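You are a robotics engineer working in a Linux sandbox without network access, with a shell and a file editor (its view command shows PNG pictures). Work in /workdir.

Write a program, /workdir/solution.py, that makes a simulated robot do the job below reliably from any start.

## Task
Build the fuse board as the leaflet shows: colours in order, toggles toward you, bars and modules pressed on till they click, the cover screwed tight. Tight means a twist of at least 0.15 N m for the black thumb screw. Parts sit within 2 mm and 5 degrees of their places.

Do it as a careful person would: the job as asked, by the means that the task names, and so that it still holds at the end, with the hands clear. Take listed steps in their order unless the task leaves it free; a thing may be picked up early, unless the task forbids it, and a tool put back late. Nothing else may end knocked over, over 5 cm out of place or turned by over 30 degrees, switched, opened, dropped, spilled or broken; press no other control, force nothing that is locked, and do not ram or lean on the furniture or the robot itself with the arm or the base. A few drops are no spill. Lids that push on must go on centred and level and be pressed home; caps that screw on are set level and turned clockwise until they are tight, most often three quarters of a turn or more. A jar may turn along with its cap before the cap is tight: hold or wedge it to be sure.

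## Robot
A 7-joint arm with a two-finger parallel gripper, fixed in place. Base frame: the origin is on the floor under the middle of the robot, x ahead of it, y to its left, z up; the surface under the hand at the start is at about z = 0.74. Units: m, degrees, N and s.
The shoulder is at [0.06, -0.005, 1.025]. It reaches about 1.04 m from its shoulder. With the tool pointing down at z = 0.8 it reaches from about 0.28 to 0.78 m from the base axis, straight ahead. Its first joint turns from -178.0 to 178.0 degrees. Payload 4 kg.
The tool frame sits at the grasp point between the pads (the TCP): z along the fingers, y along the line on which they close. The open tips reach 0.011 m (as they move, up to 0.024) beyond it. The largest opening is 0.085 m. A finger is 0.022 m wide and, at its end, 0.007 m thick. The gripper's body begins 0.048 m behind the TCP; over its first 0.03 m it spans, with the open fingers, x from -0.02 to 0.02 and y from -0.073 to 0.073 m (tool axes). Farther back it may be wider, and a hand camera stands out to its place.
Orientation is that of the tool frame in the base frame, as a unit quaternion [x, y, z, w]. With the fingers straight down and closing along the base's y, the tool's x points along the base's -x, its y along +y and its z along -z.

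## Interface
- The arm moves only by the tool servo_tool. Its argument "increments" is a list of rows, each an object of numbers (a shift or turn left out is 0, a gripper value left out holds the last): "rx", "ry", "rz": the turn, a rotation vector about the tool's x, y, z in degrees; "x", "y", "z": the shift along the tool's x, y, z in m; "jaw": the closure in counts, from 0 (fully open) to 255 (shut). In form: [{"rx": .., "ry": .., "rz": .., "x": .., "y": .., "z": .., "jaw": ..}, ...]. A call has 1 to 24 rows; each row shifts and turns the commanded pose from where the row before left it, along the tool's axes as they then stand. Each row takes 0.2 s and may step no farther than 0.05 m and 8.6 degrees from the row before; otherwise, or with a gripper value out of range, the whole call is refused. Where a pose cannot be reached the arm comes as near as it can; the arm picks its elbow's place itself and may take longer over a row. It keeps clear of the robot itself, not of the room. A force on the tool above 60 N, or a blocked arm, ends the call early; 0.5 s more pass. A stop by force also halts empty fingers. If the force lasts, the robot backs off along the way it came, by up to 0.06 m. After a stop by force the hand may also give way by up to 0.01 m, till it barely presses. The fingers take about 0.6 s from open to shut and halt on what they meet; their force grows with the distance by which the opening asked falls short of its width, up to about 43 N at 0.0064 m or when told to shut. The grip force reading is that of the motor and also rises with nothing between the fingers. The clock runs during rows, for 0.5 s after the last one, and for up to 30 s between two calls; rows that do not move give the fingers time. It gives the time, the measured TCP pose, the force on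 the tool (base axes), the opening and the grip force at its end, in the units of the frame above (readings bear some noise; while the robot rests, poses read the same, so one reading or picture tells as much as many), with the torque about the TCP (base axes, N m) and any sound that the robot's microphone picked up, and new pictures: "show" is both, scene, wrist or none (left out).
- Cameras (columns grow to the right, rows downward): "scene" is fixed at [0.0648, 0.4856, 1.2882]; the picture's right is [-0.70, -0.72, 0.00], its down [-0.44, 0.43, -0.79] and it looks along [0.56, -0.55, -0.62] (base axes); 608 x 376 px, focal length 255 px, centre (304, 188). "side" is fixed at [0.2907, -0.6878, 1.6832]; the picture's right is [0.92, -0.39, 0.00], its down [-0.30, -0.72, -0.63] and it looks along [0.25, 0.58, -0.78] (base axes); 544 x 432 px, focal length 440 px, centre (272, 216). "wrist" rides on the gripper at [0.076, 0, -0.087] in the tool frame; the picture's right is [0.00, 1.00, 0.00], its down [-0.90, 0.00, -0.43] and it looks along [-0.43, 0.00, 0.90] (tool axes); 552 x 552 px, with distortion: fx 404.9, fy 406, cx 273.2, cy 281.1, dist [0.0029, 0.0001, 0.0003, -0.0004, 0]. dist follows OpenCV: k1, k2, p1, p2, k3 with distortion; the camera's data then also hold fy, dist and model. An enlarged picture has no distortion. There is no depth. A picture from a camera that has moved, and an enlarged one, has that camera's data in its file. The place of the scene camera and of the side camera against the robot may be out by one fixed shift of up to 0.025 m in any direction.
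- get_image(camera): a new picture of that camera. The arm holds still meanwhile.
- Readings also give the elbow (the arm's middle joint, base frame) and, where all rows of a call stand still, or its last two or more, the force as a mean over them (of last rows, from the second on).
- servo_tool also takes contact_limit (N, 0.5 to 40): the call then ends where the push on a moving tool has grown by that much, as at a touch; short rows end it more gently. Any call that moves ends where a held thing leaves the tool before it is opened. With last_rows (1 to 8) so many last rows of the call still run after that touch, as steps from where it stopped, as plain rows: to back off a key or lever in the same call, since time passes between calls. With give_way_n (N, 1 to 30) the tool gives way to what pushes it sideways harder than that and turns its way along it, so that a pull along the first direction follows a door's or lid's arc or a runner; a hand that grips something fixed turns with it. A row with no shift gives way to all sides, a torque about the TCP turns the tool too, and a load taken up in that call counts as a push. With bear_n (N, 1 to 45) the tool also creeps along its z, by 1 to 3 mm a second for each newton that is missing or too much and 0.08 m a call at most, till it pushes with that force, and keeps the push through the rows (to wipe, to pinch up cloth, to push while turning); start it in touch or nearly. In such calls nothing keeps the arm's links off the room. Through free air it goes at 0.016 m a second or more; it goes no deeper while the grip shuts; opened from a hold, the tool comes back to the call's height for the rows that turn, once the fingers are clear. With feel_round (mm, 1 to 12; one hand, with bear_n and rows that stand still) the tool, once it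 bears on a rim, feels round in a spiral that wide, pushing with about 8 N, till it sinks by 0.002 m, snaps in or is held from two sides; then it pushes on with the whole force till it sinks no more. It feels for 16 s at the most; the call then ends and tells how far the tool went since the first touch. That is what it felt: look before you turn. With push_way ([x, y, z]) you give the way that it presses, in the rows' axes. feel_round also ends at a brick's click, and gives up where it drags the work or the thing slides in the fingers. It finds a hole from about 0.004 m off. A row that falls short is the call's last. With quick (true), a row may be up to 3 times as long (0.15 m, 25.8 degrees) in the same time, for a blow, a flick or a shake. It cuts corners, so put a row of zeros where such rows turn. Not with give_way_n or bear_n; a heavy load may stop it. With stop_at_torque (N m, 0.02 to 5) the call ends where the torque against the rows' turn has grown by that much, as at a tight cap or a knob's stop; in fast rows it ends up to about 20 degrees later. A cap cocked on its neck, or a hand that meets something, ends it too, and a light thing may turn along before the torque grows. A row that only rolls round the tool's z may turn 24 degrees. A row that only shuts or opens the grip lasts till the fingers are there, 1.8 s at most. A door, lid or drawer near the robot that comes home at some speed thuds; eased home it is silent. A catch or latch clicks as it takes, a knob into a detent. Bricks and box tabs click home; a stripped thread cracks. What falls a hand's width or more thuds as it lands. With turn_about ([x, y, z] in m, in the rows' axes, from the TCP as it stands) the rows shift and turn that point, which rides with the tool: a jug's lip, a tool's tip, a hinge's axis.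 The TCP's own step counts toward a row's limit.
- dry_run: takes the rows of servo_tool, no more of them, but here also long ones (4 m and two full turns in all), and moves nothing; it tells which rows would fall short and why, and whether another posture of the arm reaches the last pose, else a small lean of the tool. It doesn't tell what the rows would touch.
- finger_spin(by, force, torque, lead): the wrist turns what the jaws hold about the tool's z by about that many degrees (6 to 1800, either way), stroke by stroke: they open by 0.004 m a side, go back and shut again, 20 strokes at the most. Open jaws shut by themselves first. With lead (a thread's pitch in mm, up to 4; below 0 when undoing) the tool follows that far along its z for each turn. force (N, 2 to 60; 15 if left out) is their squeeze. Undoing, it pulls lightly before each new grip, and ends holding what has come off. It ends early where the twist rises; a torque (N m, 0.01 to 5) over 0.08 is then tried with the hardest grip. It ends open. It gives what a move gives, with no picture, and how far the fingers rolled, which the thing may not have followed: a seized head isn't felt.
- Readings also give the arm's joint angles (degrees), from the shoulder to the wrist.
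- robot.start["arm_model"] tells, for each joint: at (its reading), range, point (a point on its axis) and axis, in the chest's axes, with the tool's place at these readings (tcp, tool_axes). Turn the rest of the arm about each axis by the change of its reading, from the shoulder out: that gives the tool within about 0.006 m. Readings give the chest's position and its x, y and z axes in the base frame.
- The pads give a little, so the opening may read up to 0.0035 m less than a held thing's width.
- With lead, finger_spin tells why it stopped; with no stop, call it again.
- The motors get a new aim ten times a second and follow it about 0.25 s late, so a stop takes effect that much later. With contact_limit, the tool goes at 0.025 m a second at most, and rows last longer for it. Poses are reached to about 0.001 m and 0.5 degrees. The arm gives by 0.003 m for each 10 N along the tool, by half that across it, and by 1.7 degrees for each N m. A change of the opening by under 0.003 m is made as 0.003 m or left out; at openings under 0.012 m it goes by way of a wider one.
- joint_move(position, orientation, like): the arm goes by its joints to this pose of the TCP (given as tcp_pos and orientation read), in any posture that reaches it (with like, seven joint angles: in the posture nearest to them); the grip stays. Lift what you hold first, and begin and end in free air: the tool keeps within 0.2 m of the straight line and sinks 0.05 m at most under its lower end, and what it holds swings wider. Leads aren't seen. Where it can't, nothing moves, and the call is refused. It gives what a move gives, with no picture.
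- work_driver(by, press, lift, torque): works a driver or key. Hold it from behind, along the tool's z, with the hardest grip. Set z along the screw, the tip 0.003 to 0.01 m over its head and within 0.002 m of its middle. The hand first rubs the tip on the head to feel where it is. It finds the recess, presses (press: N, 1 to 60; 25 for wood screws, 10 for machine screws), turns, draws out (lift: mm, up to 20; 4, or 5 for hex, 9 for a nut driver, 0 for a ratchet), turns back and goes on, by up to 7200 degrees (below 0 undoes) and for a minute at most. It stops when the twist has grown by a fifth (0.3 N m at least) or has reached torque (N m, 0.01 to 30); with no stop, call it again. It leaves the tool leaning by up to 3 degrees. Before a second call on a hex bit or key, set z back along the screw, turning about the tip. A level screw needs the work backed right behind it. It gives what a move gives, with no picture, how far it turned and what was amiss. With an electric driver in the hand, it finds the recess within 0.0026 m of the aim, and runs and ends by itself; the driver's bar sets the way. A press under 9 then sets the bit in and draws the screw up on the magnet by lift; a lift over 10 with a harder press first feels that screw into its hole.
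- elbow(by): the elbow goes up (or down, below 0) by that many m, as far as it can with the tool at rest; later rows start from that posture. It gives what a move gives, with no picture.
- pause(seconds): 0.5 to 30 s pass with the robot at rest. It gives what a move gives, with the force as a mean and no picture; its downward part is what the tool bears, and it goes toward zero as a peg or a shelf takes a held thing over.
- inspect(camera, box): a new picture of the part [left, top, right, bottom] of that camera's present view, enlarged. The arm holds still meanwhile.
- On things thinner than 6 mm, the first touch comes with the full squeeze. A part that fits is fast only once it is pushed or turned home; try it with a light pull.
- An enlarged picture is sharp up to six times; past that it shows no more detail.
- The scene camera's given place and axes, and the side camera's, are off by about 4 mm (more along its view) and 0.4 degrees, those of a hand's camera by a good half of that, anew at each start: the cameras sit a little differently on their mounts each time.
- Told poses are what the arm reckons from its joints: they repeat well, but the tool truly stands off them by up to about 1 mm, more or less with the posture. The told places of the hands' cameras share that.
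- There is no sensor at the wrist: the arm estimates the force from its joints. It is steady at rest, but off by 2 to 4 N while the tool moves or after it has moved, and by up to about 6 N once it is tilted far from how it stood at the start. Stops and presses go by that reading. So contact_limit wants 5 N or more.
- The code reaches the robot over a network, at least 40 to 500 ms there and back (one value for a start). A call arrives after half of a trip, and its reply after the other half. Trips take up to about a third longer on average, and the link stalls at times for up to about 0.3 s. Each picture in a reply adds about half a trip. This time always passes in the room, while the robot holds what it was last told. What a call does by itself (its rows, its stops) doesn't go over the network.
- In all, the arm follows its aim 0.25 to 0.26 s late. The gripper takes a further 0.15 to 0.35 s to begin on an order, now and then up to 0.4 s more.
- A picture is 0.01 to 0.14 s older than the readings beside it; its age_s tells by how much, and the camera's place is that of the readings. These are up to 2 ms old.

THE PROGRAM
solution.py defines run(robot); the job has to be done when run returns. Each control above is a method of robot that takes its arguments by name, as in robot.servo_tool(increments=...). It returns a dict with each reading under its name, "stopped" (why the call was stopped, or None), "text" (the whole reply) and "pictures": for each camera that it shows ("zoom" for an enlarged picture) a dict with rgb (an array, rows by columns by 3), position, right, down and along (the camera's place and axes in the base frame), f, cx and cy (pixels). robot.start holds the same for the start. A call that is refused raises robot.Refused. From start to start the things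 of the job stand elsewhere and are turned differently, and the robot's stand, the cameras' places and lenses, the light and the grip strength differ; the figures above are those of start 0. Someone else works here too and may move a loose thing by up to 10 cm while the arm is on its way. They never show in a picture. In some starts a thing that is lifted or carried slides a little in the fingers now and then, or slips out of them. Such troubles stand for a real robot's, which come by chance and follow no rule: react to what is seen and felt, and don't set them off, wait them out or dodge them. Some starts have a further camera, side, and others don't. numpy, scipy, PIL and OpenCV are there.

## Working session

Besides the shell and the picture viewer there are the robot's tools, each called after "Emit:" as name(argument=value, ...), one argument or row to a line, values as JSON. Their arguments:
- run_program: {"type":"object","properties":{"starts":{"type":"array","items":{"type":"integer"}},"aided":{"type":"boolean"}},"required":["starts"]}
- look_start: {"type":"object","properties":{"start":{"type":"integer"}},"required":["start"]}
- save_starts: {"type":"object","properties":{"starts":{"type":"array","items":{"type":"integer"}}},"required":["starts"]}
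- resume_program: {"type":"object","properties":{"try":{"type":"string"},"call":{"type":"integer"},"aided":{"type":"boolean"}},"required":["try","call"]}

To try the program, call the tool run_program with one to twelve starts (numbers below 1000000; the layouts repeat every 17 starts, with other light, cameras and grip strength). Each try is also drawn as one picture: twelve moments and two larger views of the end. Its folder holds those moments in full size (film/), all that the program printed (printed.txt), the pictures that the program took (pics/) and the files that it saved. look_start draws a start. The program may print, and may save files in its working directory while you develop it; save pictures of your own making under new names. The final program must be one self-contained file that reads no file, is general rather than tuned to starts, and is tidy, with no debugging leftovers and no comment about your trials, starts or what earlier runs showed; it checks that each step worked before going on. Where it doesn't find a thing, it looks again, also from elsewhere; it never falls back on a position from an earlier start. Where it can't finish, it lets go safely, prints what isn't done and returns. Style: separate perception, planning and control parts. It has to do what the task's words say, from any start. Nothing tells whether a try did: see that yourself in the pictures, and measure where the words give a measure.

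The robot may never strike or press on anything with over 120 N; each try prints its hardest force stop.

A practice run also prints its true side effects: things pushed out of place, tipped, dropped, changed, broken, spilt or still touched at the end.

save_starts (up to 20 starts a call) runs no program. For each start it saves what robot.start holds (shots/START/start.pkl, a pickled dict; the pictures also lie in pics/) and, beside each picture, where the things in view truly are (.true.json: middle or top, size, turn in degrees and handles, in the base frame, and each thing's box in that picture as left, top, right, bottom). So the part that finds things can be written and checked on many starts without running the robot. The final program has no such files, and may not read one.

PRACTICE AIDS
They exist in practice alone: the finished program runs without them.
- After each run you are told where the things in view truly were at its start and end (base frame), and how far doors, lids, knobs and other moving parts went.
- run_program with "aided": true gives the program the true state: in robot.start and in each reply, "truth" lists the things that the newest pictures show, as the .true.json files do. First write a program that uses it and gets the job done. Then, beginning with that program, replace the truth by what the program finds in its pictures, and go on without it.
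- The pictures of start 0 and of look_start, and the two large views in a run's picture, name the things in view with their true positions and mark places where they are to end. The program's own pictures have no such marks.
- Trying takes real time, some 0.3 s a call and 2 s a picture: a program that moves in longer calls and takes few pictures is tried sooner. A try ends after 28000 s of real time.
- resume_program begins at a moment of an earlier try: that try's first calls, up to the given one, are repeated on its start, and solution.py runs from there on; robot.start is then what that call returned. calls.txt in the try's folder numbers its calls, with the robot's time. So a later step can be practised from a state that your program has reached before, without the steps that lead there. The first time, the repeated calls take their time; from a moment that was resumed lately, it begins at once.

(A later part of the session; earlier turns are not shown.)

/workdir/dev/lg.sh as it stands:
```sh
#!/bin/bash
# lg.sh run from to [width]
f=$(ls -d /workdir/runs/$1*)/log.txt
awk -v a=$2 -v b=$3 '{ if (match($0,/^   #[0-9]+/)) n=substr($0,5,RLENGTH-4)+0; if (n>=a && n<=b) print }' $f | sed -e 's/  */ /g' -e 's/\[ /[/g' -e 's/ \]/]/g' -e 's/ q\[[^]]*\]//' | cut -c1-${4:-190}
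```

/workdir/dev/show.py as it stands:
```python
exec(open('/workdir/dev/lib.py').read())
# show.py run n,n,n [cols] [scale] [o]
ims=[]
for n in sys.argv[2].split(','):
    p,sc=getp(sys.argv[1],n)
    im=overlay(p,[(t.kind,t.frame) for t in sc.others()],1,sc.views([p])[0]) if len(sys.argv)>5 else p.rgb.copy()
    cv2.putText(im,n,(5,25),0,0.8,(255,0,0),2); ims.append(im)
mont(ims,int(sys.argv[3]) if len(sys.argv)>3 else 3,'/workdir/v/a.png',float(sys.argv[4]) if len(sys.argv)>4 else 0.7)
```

```bash
cd /workdir && dev/lg.sh 020_start53 96 245 200
```

```text
 #97 218s se24 [424.8 -310. 851.7] e0.3/0.4 F [-0.2 -0.8 0.7] w85.2 
 #98 219s se1 [424.8 -310.2 848.7] e0.4/0.4 F [2.2 -0.5 0.4] w85.2 
 #100 224s se20 [450.1 -270.4 844.8] e0.6/0.3 F [0. 0.2 -0.9] w85.2 
 refine green bar [99, 101] [435.9 -298.7 746.7 -119.2 -0.2 90.1] -> [435.5 -299.3 746.6 -119.2 -0.1 90.] sight2.0 agr0.83 new0.81 sup0.70 mk0.98
 pick green bar [0. 22.1 11.6 -180. 0. -90.] w23 c1.1 lean0
 #102 230s se19 [425.6 -293.8 804.2] e0.6/0.3 F [0.9 -1.9 0.4] w39.3 
 last_look 103 [0.2 0.5 0.3] sight1.00 agr0.70 sup0.70
 #104 231s se2 cont=12 [425.4 -292.6 795.6] e0.8/0.2 F [0.2 -2.3 -0.4] w39.3 
 #105 232s se4 cont=8.0 [425.6 -293.3 781.9] e0.2/0.4 F [0.9 -0.6 -0.3] w39.3 
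 #106 234s se4 cont=8.0 [425.5 -294. 769.6] e1.1/0.1 F [2.1 -1.7 -1.9] w39.3 
 #107 235s se1 [426.1 -293.6 769.2] e0.7/0.0 F [-0.4 -1.5 -0.9] w21.9 
 #108 237s se7 cont=20 [425.7 -293.6 799.] e0.5/0.0 F [2.3 -0.7 -2.6] w21.9 
 hold 109 [-0.3 -0.5 -0.3 0.1 0.1 0.] sup0.73 agr0.70
 put_down [312.5 -361.3 747. 100. 0. 90.] lean0
 #110 243s se24 [343. -349.7 884.9] e0.9/0.3 F [0.5 -0.9 -1.5] w21.9 
 #111 246s se11 [322.9 -358.6 799.3] e1.1/0.3 F [-0.3 -0.7 -1.8] w21.9 
 hold 112 [-0. 0. 0.2 -0.1 -0.1 0.] sup0.72 agr0.65
 #113 248s se7 cont=10 [323.5 -359.3 773.2] e0.2/0.2 F [-0.8 -2.1 1.2] w21.9 
 #114 251s se14 cont=6 [323.3 -359.3 769.2] e7.1/0.2 F [0.6 -1.7 -0.1] w21.9 TOUCH 
 #115 252s se1 [323.4 -359.3 769.1] e0.1/0.0 F [0.9 -1.9 -0.5] w39.3 
 #116 254s se4 [323. -359.3 804.5] e0.4/0.2 F [0. -1. -1.5] w39.3 
 #117 256s se9 [322.6 -359.5 868.1] e1.2/0.0 F [0.8 -0.6 -1.2] w39.3 
 #118 258s se7 [321.9 -375.1 849.3] e0.8/0.3 F [0.3 -0.6 -0.8] w85.2 
 #120 263s se20 [325. -328.6 845.6] e1.1/0.3 F [0.5 0.1 -0.4] w85.2 
 refine green bar [119, 121] [312.3 -361.1 747.1 99.8 0.1 90.1] -> [312.2 -361.2 746.7 99.8 0. 90.] sight2.0 agr0.80 new0.76 sup0.75 mk0.97
 pick green bar [0. 10.4 15.5 90. 30. 180.] w84 c2.1 lean60
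 #122 269s se24 [349.8 -347.4 792.2] e0.6/0.4 F [1.7 -0.6 -1.4] w85.2 
 #123 271s se9 [357.3 -353. 774.7] e0.4/0.5 F [1.9 0.8 -1.4] w85.2 
 last_look 124 [-0.5 0.5 0.8] sight1.00 agr0.72 sup0.72
 #125 273s se3 [351.8 -343.7 773.8] e0.7/0.2 F [2.6 1.1 -0.2] w85.2 
 #126 274s se4 cont=8.0 [342.2 -348.1 767.4] e0.6/0.4 F [2.8 -0.3 0.8] w85.2 
 #127 276s se4 cont=8.0 [332.2 -350.7 762.2] e0.9/0.2 F [2.7 -0.1 -2.] w85.2 
 #128 278s se8 cont=10 [328.5 -362.8 757.4] e0.7/0.1 F [1.3 1.2 -1.] w85.2 
 #129 279s se1 [328.5 -362.7 759.] e1.1/0.3 F [1. 1.8 2.4] w84.0 
 #130 281s se6 cont=20 [328.4 -362.5 788.1] e0.3/0.2 F [0.7 -0.7 -3.1] w84.0 
 hold 131 [-0.7 0.1 -0.7 -0.1 0.2 0.1] sup0.68 agr0.71
 #132 286s se24 [607.2 -64.9 872.8] e1.1/0.4 F [-0.6 -2. -2.1] w84.0 
 #133 288s se5 [606.8 -65. 808.3] e1.0/0.3 F [0.4 -1.8 -1.4] w84.0 
 hold 134 [0.2 0. 0.1 0. -1.4 -0.] sup0.58 agr0.72
 adjust [0.3 0.3 -0.3 0.2] gain0.65 err0.5
 line_up lean29 sight0.12 agr0.27 sup0.69 case [569.9 -9.4 -90.] doubt0.4
 #135 289s se1 cont=8.0 [607.3 -66. 805.5] e0.3/0.2 rel[0.4 0. 17.3] F [0.1 -2.1 -0.7] w84.0 
 #136 290s se1 cont=8.0 [606.9 -64.9 803.2] e1.3/0.2 rel[-0.7 -0.4 15.] F [0.7 -1.1 -0.2] w84.0 
 #137 291s se1 cont=8.0 [607.3 -65.9 799.9] e0.7/0.2 rel[0.3 0. 11.7] F [0.3 -0.5 -2.1] w84.0 
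 #138 292s se1 cont=8.0 [607.3 -66. 797.3] e0.7/0.4 rel[0.4 0. 9.1] F [0.3 -1.4 -1.2] w84.0 
 #139 293s se5 cont=7 [607.8 -65.4 789.9] e7.4/0.7 rel[-0.2 0.5 1.7] F [-0.4 -1.4 -0.8] w84.0 TOUCH 
 #140 295s se8 bear=26 [608.6 -65.4 783.2] e6.7/0.5 rel[-0.2 1.3 -5.] F [-3.7 0.3 20.4] w84.0 
 #141 298s se8 bear=38 [610.1 -65. 780.] e3.5/1.1 rel[-0.6 2.8 -8.2] F [-13.4 8. 38.9] w88.1 
 #142 298s se3 bear=2 [609.5 -65.5 780.6] e1.0/0.6 rel[-0.1 2.2 -7.6] F [1.1 7.2 -0.6] w88.1 STOP:stopped in row 1: the force on the tool passed its limit at 60 N (the readings are from after the stop
 #143 299s se6 [610.5 -64. 780.8] e27.2/1.0 rel[-1.6 3.2 -7.4] F [-0.4 -2.9 0.2] w86.4 STOP:stopped in row 1: the force on the tool passed its limit at 60 N (the readings are from after the stop); the
 stretch
 #144 300s se10 [610.6 -67.4 798.1] e81.6/0.8 rel[1.8 3.3 9.9] F [-0.3 -2.4 -2.1] w84.0 STOP:stopped in row 4: the held thing left the tool; the commanded pose is now the measured one {'stops so far':
 #145 303s se9 [605.7 -66.9 999.8] e0.3/0.1 rel[1.4 -1.6 211.6] F [-0.2 -0.6 -2.4] w84.0 {'stops so far': '2, the hardest at 60 N'}
 #146 306s jo0 [477.1 -49.7 1059.7] e0.4/0.1 rel[-15.7 -130.2 271.5] F [3.3 -0.9 -2.4] w84.0 {'stops so far': '2, the hardest at 60 N'}
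 #147 312s se24 [607.7 -64.7 917.9] e1.3/0.3 rel[-0.8 0.4 129.7] F [-0.2 -1.5 -1.4] w84.0 {'stops so far': '2, the hardest at 60 N'}
 #148 314s se5 [607.3 -65.3 808.6] e0.5/0.3 rel[-0.3 0. 20.4] F [0.7 -1.2 -0.9] w84.0 {'stops so far': '2, the hardest at 60 N'}
 hold 149 [-5.4 0. -4.8 0.5 5. -0.4] sup0.47 agr0.68
!! #149 Could not fit the green bar yet: it slid in the fingers.
 put_down [324.9 -354.2 747. -40. -0. 90.] lean56
 stretch
 #150 318s se9 [607.7 -65.7 874.5] e0.5/0.2 rel[0.1 0.4 86.3] F [0.2 -2.2 -0.2] w84.0 {'stops so far': '2, the hardest at 60 N'}
 #151 320s se7 [606.5 -65.7 1000.8] e0.9/0.2 rel[0.2 -0.8 212.6] F [-0.4 -3.1 -0.9] w84.0 {'stops so far': '2, the hardest at 60 N'}
 #152 333s jo0 [305.3 -341.3 1059.7] e0.4/0.3 rel[276. -301.8 271.4] F [1.1 -0.5 -1.3] w84.0 {'stops so far': '2, the hardest at 60 N'}
 #153 336s se13 [319. -360.4 789.9] e0.7/0.4 rel[295. -288.1 1.6] F [0.7 -1.6 0.] w84.0 {'stops so far': '2, the hardest at 60 N'}
 hold 154 [1.1 0.1 -0.2 0.5 -3.5 -0.6] sup0.67 agr0.71
 #155 338s se7 cont=10 [319. -360.7 763.] e0.5/0.3 rel[295.3 -288.1 -25.3] F [1.2 -1.2 -1.3] w84.0 {'stops so far': '2, the hardest at 60 N'}
 #156 341s se14 cont=6 [319.5 -360.6 759.8] e7.4/0.2 rel[295.2 -287.6 -28.5] F [3. -0.6 1.2] w84.0 TOUCH {'stops so far': '2, the hardest at 60 N'}
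 #157 342s se1 [319.4 -360.6 759.8] e0.1/0.0 rel[295.2 -287.7 -28.5] F [2.6 -0.5 0.2] w85.2 {'stops so far': '2, the hardest at 60 N'}
 #158 343s se4 [298.7 -383.7 777.8] e0.9/0.2 rel[318.3 -308.4 -10.5] F [2.4 0.9 -1.1] w85.2 {'stops so far': '2, the hardest at 60 N'}
 #159 346s se10 [299. -383.4 871.8] e0.6/0.2 rel[318. -308.1 83.5] F [1.6 -0.6 -1.1] w85.2 {'stops so far': '2, the hardest at 60 N'}
 #160 349s se14 [338.2 -360.1 848.9] e0.8/0.2 rel[294.7 -268.9 60.6] F [0. -1.1 -0.1] w85.2 {'stops so far': '2, the hardest at 60 N'}
 #162 354s se21 [291.7 -384.5 844.1] e1.0/0.3 rel[319.1 -315.4 55.8] F [1.9 -1.6 -2.7] w85.2 {'stops so far': '2, the hardest at 60 N'}
 refine green bar [161, 163] [325.4 -354. 747.3 -40.3 0. 90.1] -> [324.4 -353.8 746.8 -40.3 0. 89.9] sight2.0 agr0.82 new0.80 sup0.71 mk0.97
 pick green bar [0. 10.4 15.5 90. 30. 180.] w84 c2.1 lean60
 #164 360s se22 [294.6 -389.4 775.4] e1.0/0.4 F [0.7 -1.9 -2.9] w85.2 {'stops so far': '2, the hardest at 60 N'}
 last_look 165 [0.1 -0.1 0.2] sight1.00 agr0.72 sup0.73
 #166 361s se3 [304.1 -393.8 773.5] e0.7/0.1 F [0. 0.1 -0.1] w85.2 {'stops so far': '2, the hardest at 60 N'}
 #167 363s se4 cont=8.0 [310. -384.2 767.8] e1.0/0.1 F [0.1 -2.6 -1.4] w85.2 {'stops so far': '2, the hardest at 60 N'}
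 #168 364s se4 cont=8.0 [314.5 -374.5 760.6] e0.9/0.1 F [1.3 -1.4 -0.2] w85.2 {'stops so far': '2, the hardest at 60 N'}
 #169 366s se8 cont=10 [310.5 -362.9 758.] e1.3/0.3 F [0.8 -0.9 -0.5] w85.2 {'stops so far': '2, the hardest at 60 N'}
 #170 367s se1 [310.2 -363.3 757.1] e1.3/0.3 F [-0.2 -1.3 -0.9] w84.0 {'stops so far': '2, the hardest at 60 N'}
 #171 369s se6 cont=20 [310. -362.9 787.6] e1.1/0.4 F [1.6 -1.2 -1.6] w84.0 {'stops so far': '2, the hardest at 60 N'}
 hold 172 [-0. 0.1 0.2 -0.1 0.4 0.] sup0.69 agr0.72
 #173 375s se24 [448.4 -288.1 878.9] e1.0/0.5 F [0. -1.8 -1.5] w84.0 {'stops so far': '2, the hardest at 60 N'}
 #174 380s se24 [595.6 -93.8 879.1] e1.6/0.6 F [0.1 -0.5 -0.9] w84.0 {'stops so far': '2, the hardest at 60 N'}
 #175 384s se10 [607.1 -65.6 808.9] e1.6/0.4 F [0.2 -1.4 -0.4] w84.0 {'stops so far': '2, the hardest at 60 N'}
 hold 176 [0.2 0.1 0. 0. -1.3 -0.] sup0.58 agr0.71
 #177 386s se9 [607.2 -64.4 881.3] e2.0/0.4 F [-0.3 -2.9 -1.4] w84.0 {'stops so far': '2, the hardest at 60 N'}
!! #177 Could not fit the green bar yet: the case is not where it was.
 #178 390s se18 [493.1 -33.5 961.7] e1.3/0.4 F [1.2 -1.3 -0.6] w84.0 {'stops so far': '2, the hardest at 60 N'}
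 #180 396s se24 [620.9 46.5 960.2] e2.3/0.4 F [2.9 -1.1 -0.2] w84.0 {'stops so far': '2, the hardest at 60 N'}
 #181 397s se2 [625.6 50. 960.3] e2.1/0.4 F [-0.3 0.4 -0.2] w84.0 {'stops so far': '2, the hardest at 60 N'}
 #182 398s se1 [628.5 50.6 959.3] e1.4/0.2 F [2.8 -0.1 -1.] w84.0 {'stops so far': '2, the hardest at 60 N'}
 #184 403s se20 [487.7 90. 933.1] e1.4/0.5 F [1.8 -1.5 -0.6] w84.0 {'stops so far': '2, the hardest at 60 N'}
 review [179, 183, 185] [('case', array([570.9, -12. , 739.6, -87.6, -0. , -0.])), ('blue bar', array([617.5, 46. , 772.6, -87.6, -0. , -0.]))]
 #186 408s se7 [569.8 62.9 976.9] e0.7/0.3 F [0.6 -0.8 -3.1] w84.0 {'stops so far': '2, the hardest at 60 N'}
 #188 413s se23 [585.4 -108.9 965.6] e0.9/0.2 F [1.3 0.2 -2.7] w84.0 {'stops so far': '2, the hardest at 60 N'}
 #190 418s se18 [491.2 -109.4 947.9] e1.2/0.2 F [1.8 -1. 0.4] w84.0 {'stops so far': '2, the hardest at 60 N'}
 refine case [187, 189, 191] [570.9 -12. 739.6 -87.6 -0. -0.] -> [570.9 -11.9 739.6 -87.6 0. -0.] sight2.8 agr0.81 new0.74 sup0.65 mk1.00
 #192 424s se24 [612.2 -66.4 828.7] e0.5/0.2 F [1.3 -1.4 -1.5] w84.0 {'stops so far': '2, the hardest at 60 N'}
 #193 425s se2 [611.9 -66.5 809.] e0.4/0.1 F [1. -1.9 -0.6] w84.0 {'stops so far': '2, the hardest at 60 N'}
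 hold 194 [0.1 -0. -0. -0. -0.4 0.1] sup0.58 agr0.72
 adjust [0.2 -0.1 -0.7 0.2] gain0.82 err0.5
 line_up lean29 sight0.12 agr0.27 sup0.64 case [570.8 -11.9 -87.5] doubt0.5
 #195 426s se1 cont=8.0 [612.2 -65.3 805.9] e0.6/0.4 rel[-1. -0.1 16.6] F [1.3 -1.8 -2.4] w84.0 {'stops so far': '2, the hardest at 60 N'}
 #196 427s se1 cont=8.0 [612.2 -65.8 803.6] e0.9/0.6 rel[-0.5 -0.1 14.3] F [2.1 -0.8 -0.9] w84.0 {'stops so far': '2, the hardest at 60 N'}
 #197 428s se1 cont=8.0 [612.5 -64.8 801.2] e0.3/0.1 rel[-1.5 0.3 11.9] F [0.5 -2.4 -1.3] w84.0 {'stops so far': '2, the hardest at 60 N'}
 #198 429s se1 cont=8.0 [612.9 -65.6 798.7] e0.6/0.2 rel[-0.7 0.6 9.4] F [0.7 0. -0.9] w84.0 {'stops so far': '2, the hardest at 60 N'}
 #199 431s se5 cont=7 [612.6 -66.1 791.3] e7.1/0.5 rel[-0.2 0.3 2.] F [0.1 -2.3 0.5] w84.0 TOUCH {'stops so far': '2, the hardest at 60 N'}
 #200 433s se8 bear=26 [614.6 -65.9 784.9] e6.7/0.9 rel[-0.3 2.3 -4.4] F [-6.3 -1.6 24.2] w84.3 {'stops so far': '2, the hardest at 60 N'}
 #201 435s se8 bear=38 [614.9 -64.9 783.5] e1.8/0.7 rel[-1.3 2.7 -5.8] F [-10.9 2.9 36.4] w85.7 {'stops so far': '2, the hardest at 60 N'}
 #202 436s se3 bear=2 [614.8 -64.9 783.7] e0.2/1.2 rel[-1.3 2.6 -5.6] F [0.2 -0.4 2.2] w85.7 {'stops so far': '2, the hardest at 60 N'}
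 #203 437s se6 [613.1 -66.5 790.3] e19.0/1.3 rel[0.2 0.8 1.] F [2.1 -2.8 -1.7] w84.0 STOP:stopped in row 3: the held thing left the tool; the commanded pose is now the measured one {'stops so far': '2
 #204 438s se4 [612.5 -66.6 808.9] e0.5/0.2 rel[0.3 0.2 19.6] F [0.2 -0.6 -1.4] w84.0 {'stops so far': '2, the hardest at 60 N'}
 hold 205 [-1.5 -0.1 -5.6 0.1 -0.9 -0.] sup0.64 agr0.72
!! #205 Could not fit the green bar yet: it slid in the fingers.
 put_down [317.4 -32.9 747. 20. 0. 90.] lean62
 #206 445s se24 [507. -60.4 874.4] e0.8/0.3 rel[-10.6 -104.9 85.1] F [0.8 -1.8 -2.5] w84.0 {'stops so far': '2, the hardest at 60 N'}
 #207 450s se24 [366.3 -48.1 874.8] e1.0/0.4 rel[-29.1 -245. 85.5] F [1.5 -0.7 -2.3] w84.0 {'stops so far': '2, the hardest at 60 N'}
 #208 454s se15 [321.6 -42.5 785.9] e1.0/0.5 rel[-36.7 -289.4 -3.4] F [2.2 0.5 -0.5] w84.0 {'stops so far': '2, the hardest at 60 N'}
 hold 209 [-0.4 -0. 0.3 0.1 1.7 0.1] sup0.67 agr0.71
 #210 456s se7 cont=10 [321. -41.9 760.8] e1.6/0.4 rel[-37.3 -289.9 -28.5] F [2.1 -0.9 -0.9] w84.0 {'stops so far': '2, the hardest at 60 N'}
 #211 458s se14 cont=6 [321.4 -42.1 756.] e7.0/0.4 rel[-37.1 -289.5 -33.3] F [1.1 0.5 0.6] w84.0 TOUCH {'stops so far': '2, the hardest at 60 N'}
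 #212 460s se1 [321.4 -42.1 756.] e0.0/0.0 rel[-37.1 -289.5 -33.3] F [1.1 0.4 0.3] w85.2 {'stops so far': '2, the hardest at 60 N'}
 #213 461s se4 [332. -71.1 772.9] e0.7/0.0 rel[-7.7 -280.2 -16.4] F [2. -0.4 -1.9] w85.2 {'stops so far': '2, the hardest at 60 N'}
 #214 464s se10 [332.4 -71.3 871.4] e1.0/0.1 rel[-7.5 -279.9 82.1] F [1.6 -0.3 -2.8] w85.2 {'stops so far': '2, the hardest at 60 N'}
 #215 467s se14 [340.3 -19.9 845.8] e0.5/0.3 rel[-58.5 -269.7 56.5] F [0.7 -0.8 -0.2] w85.2 {'stops so far': '2, the hardest at 60 N'}
 #217 472s se21 [333.2 -91.8 834.2] e0.5/0.5 rel[13.1 -280. 44.9] F [1.2 -1. -1.5] w85.2 {'stops so far': '2, the hardest at 60 N'}
 refine green bar [216, 218] [317.8 -31.6 746.8 19.7 -0.1 89.8] -> [317.1 -31.1 746.9 19.8 0.2 90.] sight2.0 agr0.83 new0.80 sup0.70 mk0.98
 pick green bar [0. 10.4 15.5 90. 30. 180.] w84 c2.1 lean60
 #219 477s se18 [332.4 -74.1 774.1] e0.7/0.4 F [1. -1.6 -1.1] w85.2 {'stops so far': '2, the hardest at 60 N'}
 last_look 220 [0.2 -0.2 0.4] sight1.00 agr0.71 sup0.75
 #221 479s se3 [341.2 -68.9 773.7] e0.5/0.6 F [-0.5 -1.7 -0.9] w85.2 {'stops so far': '2, the hardest at 60 N'}
 #222 480s se4 cont=8.0 [335.7 -59.4 767.] e0.5/0.4 F [1.6 -0.5 -0.8] w85.2 {'stops so far': '2, the hardest at 60 N'}
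 #223 482s se4 cont=8.0 [329.7 -50.6 761.3] e1.1/0.5 F [2.4 -0.3 -1.7] w85.2 {'stops so far': '2, the hardest at 60 N'}
 #224 484s se8 cont=10 [317.6 -47.8 758.4] e1.0/0.3 F [2.2 0.2 -1.9] w85.2 {'stops so far': '2, the hardest at 60 N'}
 #225 485s se1 [317.7 -47.9 758.5] e1.0/0.4 F [2.1 0.2 -1.9] w84.0 {'stops so far': '2, the hardest at 60 N'}
 #226 487s se6 cont=20 [317.7 -48.2 787.4] e1.0/0.2 F [1.3 -0.4 -4.] w84.0 {'stops so far': '2, the hardest at 60 N'}
 hold 227 [-0.5 0.1 0. -0.3 0.3 0.2] sup0.70 agr0.72
 #228 492s se24 [418.3 -58.6 878.1] e1.3/0.2 F [0.6 0.5 -0.6] w84.0 {'stops so far': '2, the hardest at 60 N'}
 #229 498s se24 [559.1 -66.1 877.6] e1.3/0.4 F [-1.3 -2.1 -1.1] w84.0 {'stops so far': '2, the hardest at 60 N'}
 #230 502s se16 [610.6 -66.5 806.6] e1.5/0.6 F [-0.1 -1.9 -3.] w84.0 {'stops so far': '2, the hardest at 60 N'}
 hold 231 [0.2 0.1 0.1 0. -1.5 0.] sup0.59 agr0.72
 adjust [-0.4 0.7 -0.3 0.1] gain0.79 err0.5
 line_up lean29 sight0.12 agr0.26 sup0.71 case [570.2 -12.3 -87.4] doubt0.4
 #232 503s se1 cont=8.0 [608.5 -67.7 803.4] e2.2/0.4 rel[0.9 -1.8 15.1] F [-0.6 -1.7 -2.4] w84.0 {'stops so far': '2, the hardest at 60 N'}
 #233 504s se1 cont=8.0 [609.8 -66.7 802.1] e1.5/0.4 rel[-0.1 -0.4 13.8] F [-0.2 -2.2 -1.8] w84.0 {'stops so far': '2, the hardest at 60 N'}
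 #234 504s se1 cont=8.0 [609. -66.9 800.] e1.2/0.4 rel[0.1 -1.2 11.7] F [-0.5 -1.2 -0.3] w84.0 {'stops so far': '2, the hardest at 60 N'}
 #235 505s se1 cont=8.0 [608.9 -67. 797.] e1.6/0.2 rel[0.2 -1.3 8.7] F [1.7 -0.8 -0.4] w84.0 {'stops so far': '2, the hardest at 60 N'}
 #236 506s se5 cont=7 [609.3 -67. 797.] e12.2/0.1 rel[0.2 -0.9 8.7] F [-0.4 -1. 0.9] w84.0 TOUCH {'stops so far': '2, the hardest at 60 N'}
 #237 508s se5 cont=11 [610.4 -66.8 789.9] e6.6/0.6 rel[0.1 0.2 1.6] F [-0.8 -0.9 11.1] w84.0 {'stops so far': '2, the hardest at 60 N'}
 #238 510s se8 bear=26 [611.8 -66.7 784.2] e2.6/1.3 rel[0. 1.6 -4.1] F [-4.8 -1.3 25.6] w84.0 {'stops so far': '2, the hardest at 60 N'}
 #239 512s se8 bear=38 [611.8 -66.7 784.] e0.2/0.5 rel[0. 1.6 -4.3] F [-9.4 -0.6 37.5] w84.0 {'stops so far': '2, the hardest at 60 N'}
 #240 513s se3 bear=2 [611.4 -66.4 784.7] e0.9/1.3 rel[-0.3 1.2 -3.6] F [2.5 -2.5 2.9] w84.0 {'stops so far': '2, the hardest at 60 N'}
 #241 515s se5 [609.6 -66.5 806.1] e2.8/0.5 rel[-0.3 -0.6 17.8] F [1. -0.6 -2.5] w84.0 {'stops so far': '2, the hardest at 60 N'}
 #242 516s se4 [609.8 -66.8 808.] e0.5/0.3 rel[0. -0.4 19.7] F [-0.4 -1.8 -1.2] w84.0 {'stops so far': '2, the hardest at 60 N'}
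 hold 243 [-2.1 0. -5.1 0.3 0. -0.2] sup0.62 agr0.70
!! #243 Could not fit the green bar yet: it slid in the fingers.
 put_down [324.9 -354.2 747. -40. -0. 90.] lean61
 #244 523s se24 [513.5 -230.5 873.3] e0.7/0.1 rel[159.2 -104. 85.] F [1.4 -2.6 -2.8] w84.0 {'stops so far': '2, the hardest at 60 N'}
 #245 528s se24 [325.8 -359.6 873.5] e0.5/0.2 rel[279.6 -297.4 85.2] F [1.7 0.1 -2.] w84.0 {'stops so far': '2, the hardest at 60 N'}
```

```bash
cd /workdir && python dev/ins.py 020 'blank|bar|cover|thumb|comb' | cut -c1-260
```

```text
/020_start53
   blue bar #85/0 L(0.3,-0).66 T(-0.1,0.6,1.7) B*(-0.5,0.3,0.3) felt(-0.5,0.4)
/020_start58
   blue bar #73/0 L(-0.7,0.7).60 T(-0.5,0.4,1.3) B*(-0.8,0.1,0.3) felt(0.8,0)
   blank #703/1 H(-0.4,1.1).62 L(-0.4,1.1).58 T(-0.9,-1.3,3) B*(-0.6,-1.1,-2.6) felt(-0.7,-0.9)
   blank #755/2 H(0.3,0.8).61 L(0.1,0.6).56 T(-0.6,-1.1,2.6) B*(-0.9,-1,-2.9) felt(-0.9,-1.1)
   comb #789/4 L(0.1,-0.8).54 T(0.5,-0.2,7.3) T(0.5,0,6.4) B*(0.3,-0.3,-1) felt(0.3,-0.2)
   cover #817/30 H(0.4,-0.5).60 L(0.4,-0.2).54 T(0.3,0.5,0.1)
   thumb sc #848/1 L(-0.8,0.2).60 T(-0.3,0,4.4)
   thumb sc #876/1 L(-0.7,0.2).54 T(-0.7,-0.5,4.9)
/020_start61
   blue bar #132/0 L(0.8,0.1).68 T(-0.5,0.1,2.2) B*(-0.7,0.1,0.9) felt(-0.7,0.2)
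   blank #772/1 H(0.5,-0.2).63 L(0.2,-0.2).62 T*(-0.2,0.2,-1.1) felt(-0.5,0.1)
   blank #846/2 H(0.5,-0.2).63 L(0.3,0.1).54 T(-1,0,4.7) B*(-0.8,0.3,-2.6) felt(-1,0.6)
   comb #899/44 L(-0.4,1.2).49 T(-0.2,-0.4,1.7)
   comb #925/2 L(0.5,0.1).55 T(0.3,0.6,3.1) T(0.3,0.6,3.1) T(0.3,0.6,3.1)
   comb #936/1 L(-0.1,0.3).54 T(-1,0.2,3.9) T(-1.1,-0,3.9) T(-1,0.1,3.8) F(0.1,-3.9,-3.1) B*(-0,-3.6,-4.5) felt(0.1,3.2)
   cover #964/15 H(0.5,0.6).52 L(0.8,0.8).61 T(0.3,0.6,0.8)
   thumb sc #999/0 L(0.2,-0.4).60 T(-0.5,0.7,5.8)
   thumb sc #1052/18 L(0.2,-0.3).51 T(-0.1,0.3,6.5)
/020_start62
   blue bar #118/29 L(0.9,0.2).57 T(0,1,2.6) B*(0,1.8,0.3) felt(0,1.9)
   blank #831/16 H(-0.2,0).61 L(-0.1,-0).59 T(0.7,0.8,7.1) B*(1.1,1.1,0.7) felt(1.4,1.3)
   blank #946/2 H(1.3,-1.2).67 L(0.4,-0.4).54 T(-1,0.6,3.9) B*(-0.7,1.2,-2.2) felt(-1.4,1.2)
   comb #1003/31 L(-1.7,1.2).36 T(-0.1,0.6,0.7)
   comb #1028/2 L(-0.2,-0.4).49 T(-0.1,0.7,1.8) B*(-0.1,0.5,0.4) felt(0.3,-0.8)
   cover #1055/45 H(-0,-0.1).61 L(0.2,-0.3).60 T(-0.3,0.3,1.1)
   thumb sc #1088/2 L(-1.1,-1).55 T(-0.6,0.7,5.7)
   thumb sc #1220/16 L(0.6,-0.6).50 T(-0.3,0.4,6)
/020_start64
   blue bar #113/1 L(-0.7,0.9).70 T(0,-0.7,0.9) B*(0.3,-1.1,-0.6) felt(0.2,-1.1)
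   blank #643/1 H(-0.1,0.5).61
   blank #649/4 H(-0.1,0.2).61 L(-0.1,0.5).48 T(0,-0.6,2.8) B*(-0.1,-0.7,-2.9) felt(1.7,-1.8)
/020_start66
   blue bar #76/33 L(-0.6,-0).66 T(0.2,0,2.5) B*(-0.2,0.7,-0.6) felt(0.2,-0.8)
   blank #587/3 H(-1.3,0.5).63 L(-0.9,0.2).58 T(-0.1,0.2,5.4) B*(0.3,0.4,0.3) felt(0.9,0.1)
```

```bash
cd /workdir && for s in 58 61 62 64 66; do echo "--- $s"; grep '^!!' runs/020_start$s/log.txt | cut -c1-110 | sed 's/Could not //'; done
```

```text
--- 58
!! #523 fit the green breaker yet: there is no clear way.
!! #548 fit the green breaker yet: the arm fell short.
!! #573 fit the green breaker yet: the arm fell short.
!! #599 fit the green breaker yet: the arm fell short.
!! #624 fit the green breaker yet: the arm fell short.
!! #649 fit the green breaker yet: the case is not where it was.
!! #1023 The fuse board is built.
--- 61
!! #186 fit the green bar yet: there is no clear way.
!! #221 fit the green bar yet: it slid in the fingers.
!! #594 fit the purple breaker yet: the arm fell short.
!! #618 fit the purple breaker yet: the arm fell short.
!! #642 fit the purple breaker yet: the arm fell short.
!! #666 fit the purple breaker yet: the arm fell short.
!! #694 fit the purple breaker yet: the case is not where it was.
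!! #823 fit the blank yet: it slid in the fingers.
!! #843 fit the blank yet: it slid in the fingers.
!! #923 fit the comb yet: it slid in the fingers.
!! #1019 fit the thumb screw yet: it is not where it was.
!! #1212 The fuse board is built.
--- 62
!! #69 fit the blue bar yet: it slipped out of the fingers.
!! #569 fit the purple breaker yet: it slid in the fingers.
!! #603 fit the green breaker yet: the arm fell short.
!! #625 fit the green breaker yet: it slipped out of the fingers.
!! #650 fit the green breaker yet: the arm fell short.
!! #677 fit the green breaker yet: the arm fell short.
!! #700 fit the green breaker yet: it slid in the fingers.
!! #705 fit the green breaker yet: the arm fell short.
!! #732 fit the green breaker yet: the arm fell short.
!! #764 fit the green breaker yet: the case is not where it was.
!! #807 fit the blank yet: it slipped out of the fingers.
!! #862 fit the blank yet: it slipped out of the fingers.
!! #903 fit the blank yet: it slipped out of the fingers.
!! #944 fit the blank yet: it slid in the fingers.
!! #974 fit the comb yet: it slid in the fingers.
!! #978 fit the comb yet: it slid in the fingers.
!! #1109 fit the thumb screw yet: it is not where it was.
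!! #1136 fit the thumb screw yet: it slid in the fingers.
!! #1139 fit the thumb screw yet: it slid in the fingers.
!! #1195 fit the thumb screw yet: it slid in the fingers.
!! #1342 The fuse board is built.
--- 64
!! #46 stand the case facing the robot yet: it slipped out of the fingers.
!! #220 fit the cable entry yet: the case is not where it was.
!! #519 fit the blue breaker yet: it slid in the fingers.
!! #647 fit the blank yet: it slid in the fingers.
!! #681 fit the blank yet: the arm fell short.
!! #731 fit the blank yet: the arm fell short.
!! #756 fit the blank yet: the arm fell short.
!! #776 fit the blank yet: it slid in the fingers.
!! #782 fit the blank yet: the arm fell short.
!! #810 fit the blank yet: the arm fell short.
!! #830 fit the blank yet: it slid in the fingers.
!! #836 fit the blank yet: the arm fell short.
!! #862 fit the blank yet: the arm fell short.
!! #869 Not done: fit the blank; fit the blank; fit the comb; fit the cover; fit the thumb screw; fit the thum
--- 66
!! #186 fit the cable entry yet: it slid in the fingers.
!! #189 fit the cable entry yet: it slid in the fingers.
!! #237 fit the cable entry yet: it slid in the fingers.
!! #640 fit the blank yet: it slid in the fingers.
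!! #665 fit the blank yet: the arm fell short.
!! #687 fit the blank yet: there is no clear way.
!! #708 fit the blank yet: there is no clear way.
!! #731 fit the blank yet: the arm fell short.
!! #755 fit the blank yet: the arm fell short.
!! #779 fit the blank yet: the arm fell short.
!! #801 fit the blank yet: there is no clear way.
!! #825 fit the blank yet: the arm fell short.
!! #850 fit the blank yet: the arm fell short.
!! #857 Not done: fit the blank; fit the comb; fit the cover; fit the thumb screw; fit the thumb screw; tighte
```

```bash
cd /workdir && dev/lg.sh 020_start64 39 75 170
```

```text
 #39 104s se4 [525.1 11.8 822.4] e1.3/0.3 F [-0.3 1.4 -0.4] w51.1 
 last_look 40 [-0.5 0.5 -0.3] sight0.55 agr0.56 sup0.72
 #41 106s se2 cont=12 [524. 11.7 814.] e0.3/0.3 F [0.2 0.3 -0.6] w51.1 
 #42 108s se4 cont=8.0 [524.9 11.8 801.1] e0.6/0.5 F [-0.4 1.5 -1.3] w51.1 
 #43 109s se4 cont=8.0 [524.4 11.9 788.4] e0.7/0.4 F [0.6 1.3 -0.7] w51.1 
 #44 111s se1 [524.5 11.4 788.5] e0.7/0.3 F [1.3 -1.4 -0.1] w34.7 
 #45 113s se3 [524. 11.8 800.2] e0.4/0.5 F [1.3 1. -16.4] w34.7 
 put_down [420. -20. 740. -110. 0. 0.] lean0
 #46 118s se24 [434.4 -6.6 850.4] e17.3/9.6 F [0.6 1.9 -1.7] w27.7 STOP:stopped in row 22: the held thing left the tool; the commanded pose is now the measured one {'hear
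!! #46 Could not stand the case facing the robot yet: it slipped out of the fingers.
 #47 121s se8 [434.6 -6.6 867.] e0.2/0.0 F [0.4 1.4 -0.9] w27.7 
 #48 123s se7 [521.3 7.6 963.2] e0.2/0.2 F [1.9 0.9 -1.9] w85.0 
 #50 128s se19 [374.5 1.1 961.1] e0.5/0.4 F [-1.7 3.4 0.5] w85.0 
 #52 134s se24 [414.7 -103.8 938.1] e0.3/0.2 F [0.7 3.8 -0.9] w85.0 
 #53 137s se10 [421.3 -151.4 928.6] e1.1/0.2 F [0.5 3.8 0.] w85.0 
 review [49, 51, 54] [('case', array([457.5, -18.7, 740.5, -135.9, 0. , -0.]))]
 #55 142s se6 [427.2 -102.5 970.6] e1.0/0.2 F [0.8 1.9 -1.5] w85.0 
 #57 147s se19 [470.8 80.5 964.7] e1.2/0.3 F [0.1 -0.6 -1.3] w85.0 
 #59 152s se18 [375.1 78.2 947.5] e0.7/0.3 F [0.5 1.6 -0.6] w85.0 
 refine case [56, 58, 60] [457.5 -18.7 740.5 -135.9 0. -0.] -> [456.2 -17. 741.1 -135.5 0. -0.] sight2.9 agr0.79 new0.72 sup0.48 mk1.00
 #61 159s se24 [549.4 -89. 948.5] e0.4/0.2 F [1.7 3.6 -1.5] w85.0 
 #62 160s se2 [553.6 -98.4 947.9] e1.2/0.1 F [2.6 3.1 -1.9] w85.0 
 #64 166s se24 [378.3 -129.7 926.2] e0.6/0.3 F [1.1 5.2 -1.1] w85.0 
 #65 168s se5 [349.1 -129.3 922.7] e0.5/0.2 F [0.1 5.5 -0.2] w85.0 
 refine case [56, 58, 60, 63, 66] [456.2 -17. 741.1 -135.5 0. -0.] -> [456.4 -17.3 741.2 -135.5 0. -0.] sight4.8 agr0.82 new0.74 sup0.45 mk1.00
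 #67 173s se12 [379.6 5.2 975.2] e1.2/0.2 F [0.5 1. -0.6] w85.0 
 #69 178s se19 [526.3 11. 976.2] e1.9/0.2 F [0.9 -0.3 -2.9] w85.0 
 #71 183s se20 [508.6 -128.8 950.6] e1.6/0.1 F [2.2 3.2 -0.4] w85.0 
 refine case [68, 70, 72] [456.4 -17.3 741.2 -135.5 0. -0.] -> [455.8 -17.7 740.5 -135.7 -0. 0.] sight2.9 agr0.81 new0.74 sup0.38 mk1.00
 #73 188s se14 [374.8 -116. 946.6] e1.9/0.1 F [1.2 2.7 0.2] w85.0 
 #75 194s se24 [426.7 49.3 942.7] e1.4/0.2 F [1. -0.2 -1.1] w85.0 
```

```bash
cd /workdir && grep -n '#46 ' runs/020_start64/log.txt | head -2 | cut -c1-400; dev/lg.sh 020_start64 75 112 170; python dev/show.py 020_start64 38,40,56,58,60,72 3 0.6 o
```

```text
60:   #46 118s se24  [434.4  -6.6 850.4] e17.3/9.6  F [ 0.6  1.9 -1.7] w27.7 q[-32  33 -44 115  32  44  20] STOP:stopped in row 22: the held thing left the tool; the commanded pose is now the measured one {'heard': 'thud'}
61:!! #46 Could not stand the case facing the robot yet: it slipped out of the fingers.
 #75 194s se24 [426.7 49.3 942.7] e1.4/0.2 F [1. -0.2 -1.1] w85.0 
 #76 197s se9 [424.1 113. 941.1] e1.5/0.2 F [1.6 -0.7 -0.6] w85.0 
 refine case [68, 70, 72, 74, 77] [455.8 -17.7 740.5 -135.7 -0. 0.] -> [456.7 -17.8 741.3 -135.8 -0. -0.] sight4.8 agr0.84 new0.76 sup0.46 mk1.00
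 pick case [0. -22. 48.2 180. 0. 180.] w35 c1.0 lean0
 #78 203s se17 [441.4 -2.2 823.] e1.5/0.2 F [0.1 1.7 -0.1] w51.1 
 last_look 79 [-0.7 0.2 0.6] sight0.54 agr0.55 sup0.53
 #80 205s se2 cont=12 [441.2 -2. 814.5] e1.7/0.4 F [1.2 1.4 -1.] w51.1 
 #81 207s se4 cont=8.0 [439.8 -1.4 801.7] e1.6/0.4 F [1.6 2. -0.8] w51.1 
 #82 208s se3 cont=8.0 [440.8 -2.2 789.1] e2.3/0.1 F [0.5 2.1 -0.7] w51.1 
 #83 210s se1 [439.8 -1.2 790.] e1.9/0.2 F [-0.8 4.1 0.6] w34.7 
 #84 211s se3 [441.2 -1.2 802.1] e1.6/0.4 F [0.8 2.2 -11.3] w34.7 
 put_down [420. -20. 740. -110. 0. 0.] lean0
 #85 216s se19 [399.7 -12.4 797.6] e2.5/0.2 F [1. 1.2 -14.6] w34.7 
 #86 217s se1 [398.9 -12.9 800.9] e0.9/0.2 F [1. 1.7 -14.8] w34.7 
 hold 87 [-0.8 -0.1 -0.5 -0.4 1.6 0.] sup0.66 agr0.41
 #88 219s se3 cont=10 [399.1 -12.3 792.4] e1.1/0.2 F [1.2 0.7 -13.8] w34.7 
 #89 222s se14 cont=6 [398.9 -12.4 787.2] e6.7/0.3 F [0.6 2.3 -10.5] w34.7 TOUCH 
 #90 223s se1 [399. -12.4 787.2] e0.1/0.2 F [1.5 1.1 -1.8] w50.7 
 #91 225s se4 [399.5 -11.3 822.1] e0.5/0.2 F [0.3 -0.4 -0.4] w50.7 
 #92 227s se8 [400.1 -12. 867.3] e0.9/0.2 F [1.5 0.5 -0.7] w50.7 
 #93 230s se8 [419.5 52.8 977.6] e1.6/0.3 F [0.6 0.8 -0.9] w85.0 
 #95 236s se23 [433.6 -118.8 964.9] e1.6/0.1 F [1.8 3.4 -1.6] w85.0 
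 #97 240s se18 [339.5 -118.3 947.7] e0.7/0.4 F [2.1 2.5 -0.5] w85.0 
 refine case [94, 96, 98] [419.4 -20.4 739.7 -110.1 0.2 0.2] -> [419.8 -20.8 740.3 -110.2 -0. 0.] sight2.8 agr0.79 new0.71 sup0.72 mk1.00
== 2 fit the blue bar call 98 t 240.3 cpu 37 pics 36
 #99 246s se16 [497.8 -281.5 866.8] e1.4/0.2 F [0.2 1. -1.] w85.0 
 #101 251s se20 [525.1 -250. 864.2] e1.0/0.2 F [1.9 0.7 -2.2] w85.0 
 refine blue bar [100, 102] [506.4 -269.4 757.8 -89.7 0.3 1.2] -> [507.2 -269. 758.7 -90. -0. 0.] sight2.0 agr0.69 new0.50 sup0.65 mk0.78
 pick blue bar [0. 0. 27.9 0. 0. 180.] w14 c0.4 lean0
 #103 256s se15 [506.9 -269.6 821.6] e0.8/0.4 F [1.8 1.3 -1.8] w29.6 
 last_look 104 [0.1 0. -0.1] sight1.00 agr0.60 sup0.78
 #105 258s se2 cont=12 [507.5 -269.6 812.4] e0.7/0.4 F [1.2 0.8 -1.] w29.6 
 #106 260s se4 cont=8.0 [507.4 -269.5 799.6] e1.0/0.4 F [1. 2.1 -0.5] w29.6 
 #107 261s se4 cont=8.0 [507.1 -268.8 785.9] e0.9/0.5 F [2. 0.8 0.] w29.6 
 #108 263s se1 [507.2 -268.6 787.1] e0.7/0.5 F [0.6 0.9 1.5] w14.0 
 #109 264s se6 cont=20 [507.7 -268.9 817.] e1.0/0.5 F [0.6 0.8 -3.2] w14.0 
 hold 110 [-0.1 -0.5 0.6 -0.9 -0.1 -0.] sup0.71 agr0.63
 #111 271s se24 [485. 15.2 826.3] e0.7/0.4 F [2.1 1.8 -0.1] w14.0 
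 #112 272s se1 [484.7 15.2 821.6] e0.8/0.3 F [-0.5 2.6 -1.8] w14.0 
 hold 113 [-0.1 -0.1 0.2 -0.3 0. -0.] sup0.71 agr0.62
 adjust [-0.7 0.9 -0.1 -0.] gain0.82 err0.5
 line_up lean1 sight0.15 agr0.27 sup0.70 case [420.6 -20.6 -110.2] doubt0.5Traceback (most recent call last):
  File "/workdir/dev/show.py", line 5, in <module>
    p,sc=getp(sys.argv[1],n)
         ~~~~^^^^^^^^^^^^^^^
  File "<string>", line 22, in getp
IndexError: list index out of range
```

```bash
cd /workdir && ls runs/020_start64/p | sort -n | head -30 | tr '\n' ' '; dev/lg.sh 020_start64 20 39 200; python dev/show.py 020_start64 40,56,58,60,72,96 3 0.6 o
```

```text
3.pkl 5.pkl 7.pkl 9.pkl 11.pkl 13.pkl 15.pkl 17.pkl 19.pkl 21.pkl 23.pkl 26.pkl 28.pkl 30.pkl 33.pkl 35.pkl 37.pkl 40.pkl 49.pkl 51.pkl 54.pkl 56.pkl 58.pkl 60.pkl 63.pkl 66.pkl 68.pkl 70.pkl 72.pkl 74.pkl  #20 38s se11 [549.6 -440.1 1039.2] e0.3/0.1 F [0.4 2. -1.9] w85.0 
 #22 42s se18 [640.6 1. 1055.9] e0.6/0.3 F [0.6 3.6 -0.3] w85.0 
 #24 46s se11 [421. 0. 949.2] e1.3/0.3 F [0.2 1.3 -0.8] w45.2 
 #25 47s se1 [421. 0.3 948.9] e1.5/0.3 F [1.8 1.7 -1.1] w45.2 
 #27 73s se19 [518.3 -272.8 863.6] e1.0/0.1 F [2.2 0.9 -3.6] w85.0 
 #29 78s se20 [488.8 -244.8 861.6] e1.5/0.4 F [1.4 0.2 -1.2] w85.0 
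 refine blue bar [28, 30] [506.8 -262. 754.8 91.2 -10.2 -1.6] -> [506.2 -268.9 758.3 -89.9 -0. 0.3] sight2.0 agr0.75 new0.53 sup0.68 mk0.92
 S case [524.4 -10.6 740.3 -179.7 -0. 0.] 2.0
 S module tray [603.7 292.1 740. -89.9 0. 0.] 3.0
 S cover tray [554.3 -332.2 740. -89.9 -0. -0.] 2.0
 S cover [684.3 -332.6 749.3 -89.9 0. -0.] 2.0
 S leaflet [792.3 -21.6 743.7 -90.6 0. -0.1] 2.0
 S comb [398.2 341.2 745. 101.9 0.3 95.] 2.0
 S red isolator [717.8 397.8 749.4 -90. 0. 0.1] 2.0
 S teal leakage module [781.1 292.9 765.9 -3. -80.9 102.] 2.0
 S black breaker [603.5 362.7 749.5 -89.9 -0.1 -0.1] 2.0
 S yellow breaker [603.7 221.8 749.4 -90. -0. -0.] 2.0
 S blue breaker [603.7 268.9 749.4 -89.8 0. 0.] 2.0
 S orange breaker [603.9 174.9 749.4 -89.9 -0. 0.1] 2.0
 S purple breaker [603.7 409.7 749.5 -90. -0. 0.1] 2.0
 S green breaker [603.6 315.7 749.3 -90. -0.1 -0.1] 2.0
 S blue bar [506.2 -268.9 758.3 -89.9 -0. 0.3] 0.9000000000000001
 S green bar [423.1 -272. 751.9 -52.7 0.2 -100.5] 2.0
 S blank [717.6 199.8 749.2 -89.6 -0.1 -0.3] 2.0
 S blank [730.3 130.6 754.1 90. 76.8 -70.] 2.0
 S cable entry [553.6 -364.2 748.9 -90. 0.3 -1.3] 2.0
 S cable entry [553.9 -300.6 748.7 -89.8 0. -0.8] 2.0
 S cable entry [560.2 -464.6 749.2 34. 0.7 0.4] 2.0
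 S cable entry [503.3 -152.7 740.1 115.3 -0. 0.] 2.0
 S thumb screw [472.4 145.3 753.6 -107.4 -5.9 -7.2] 2.0
 S thumb screw [464.3 242.8 747. 26.3 59.3 -5.3] 2.0
corr [-1.4 1.6 0.9 0.1 -0. 0.1]
== 1 stand the case facing the robot call 30 t 78.2 cpu 23 pics 14
 #31 84s se20 [525.3 63.9 976.2] e2.0/0.4 F [0.6 0.4 -2.1] w85.0 
 #32 85s se1 [524.3 62.8 977.9] e0.5/0.3 F [1.9 -0.2 -1.9] w85.0 
 #34 90s se23 [538.2 -109.8 965.] e1.3/0.0 F [0. 3.3 -2.] w85.0 
 #36 95s se18 [443.7 -109. 947.7] e1.1/0.4 F [0.2 4.1 0.4] w85.0 
 refine case [33, 35, 37] [524.4 -10.6 740.3 -179.7 -0. 0.] -> [524.8 -10.8 740.3 -179.7 -0. -0.] sight3.0 agr0.79 new0.71 sup0.68 mk1.00
 pick case [0. -22. 48.2 180. 0. 180.] w35 c1.0 lean0
 #38 103s se24 [525.1 10.9 895.1] e0.9/0.3 F [0.4 1.8 0.2] w51.1 
 #39 104s se4 [525.1 11.8 822.4] e1.3/0.3 F [-0.3 1.4 -0.4] w51.1 
 last_look 40 [-0.5 0.5 -0.3] sight0.55 agr0.56 sup0.72
```

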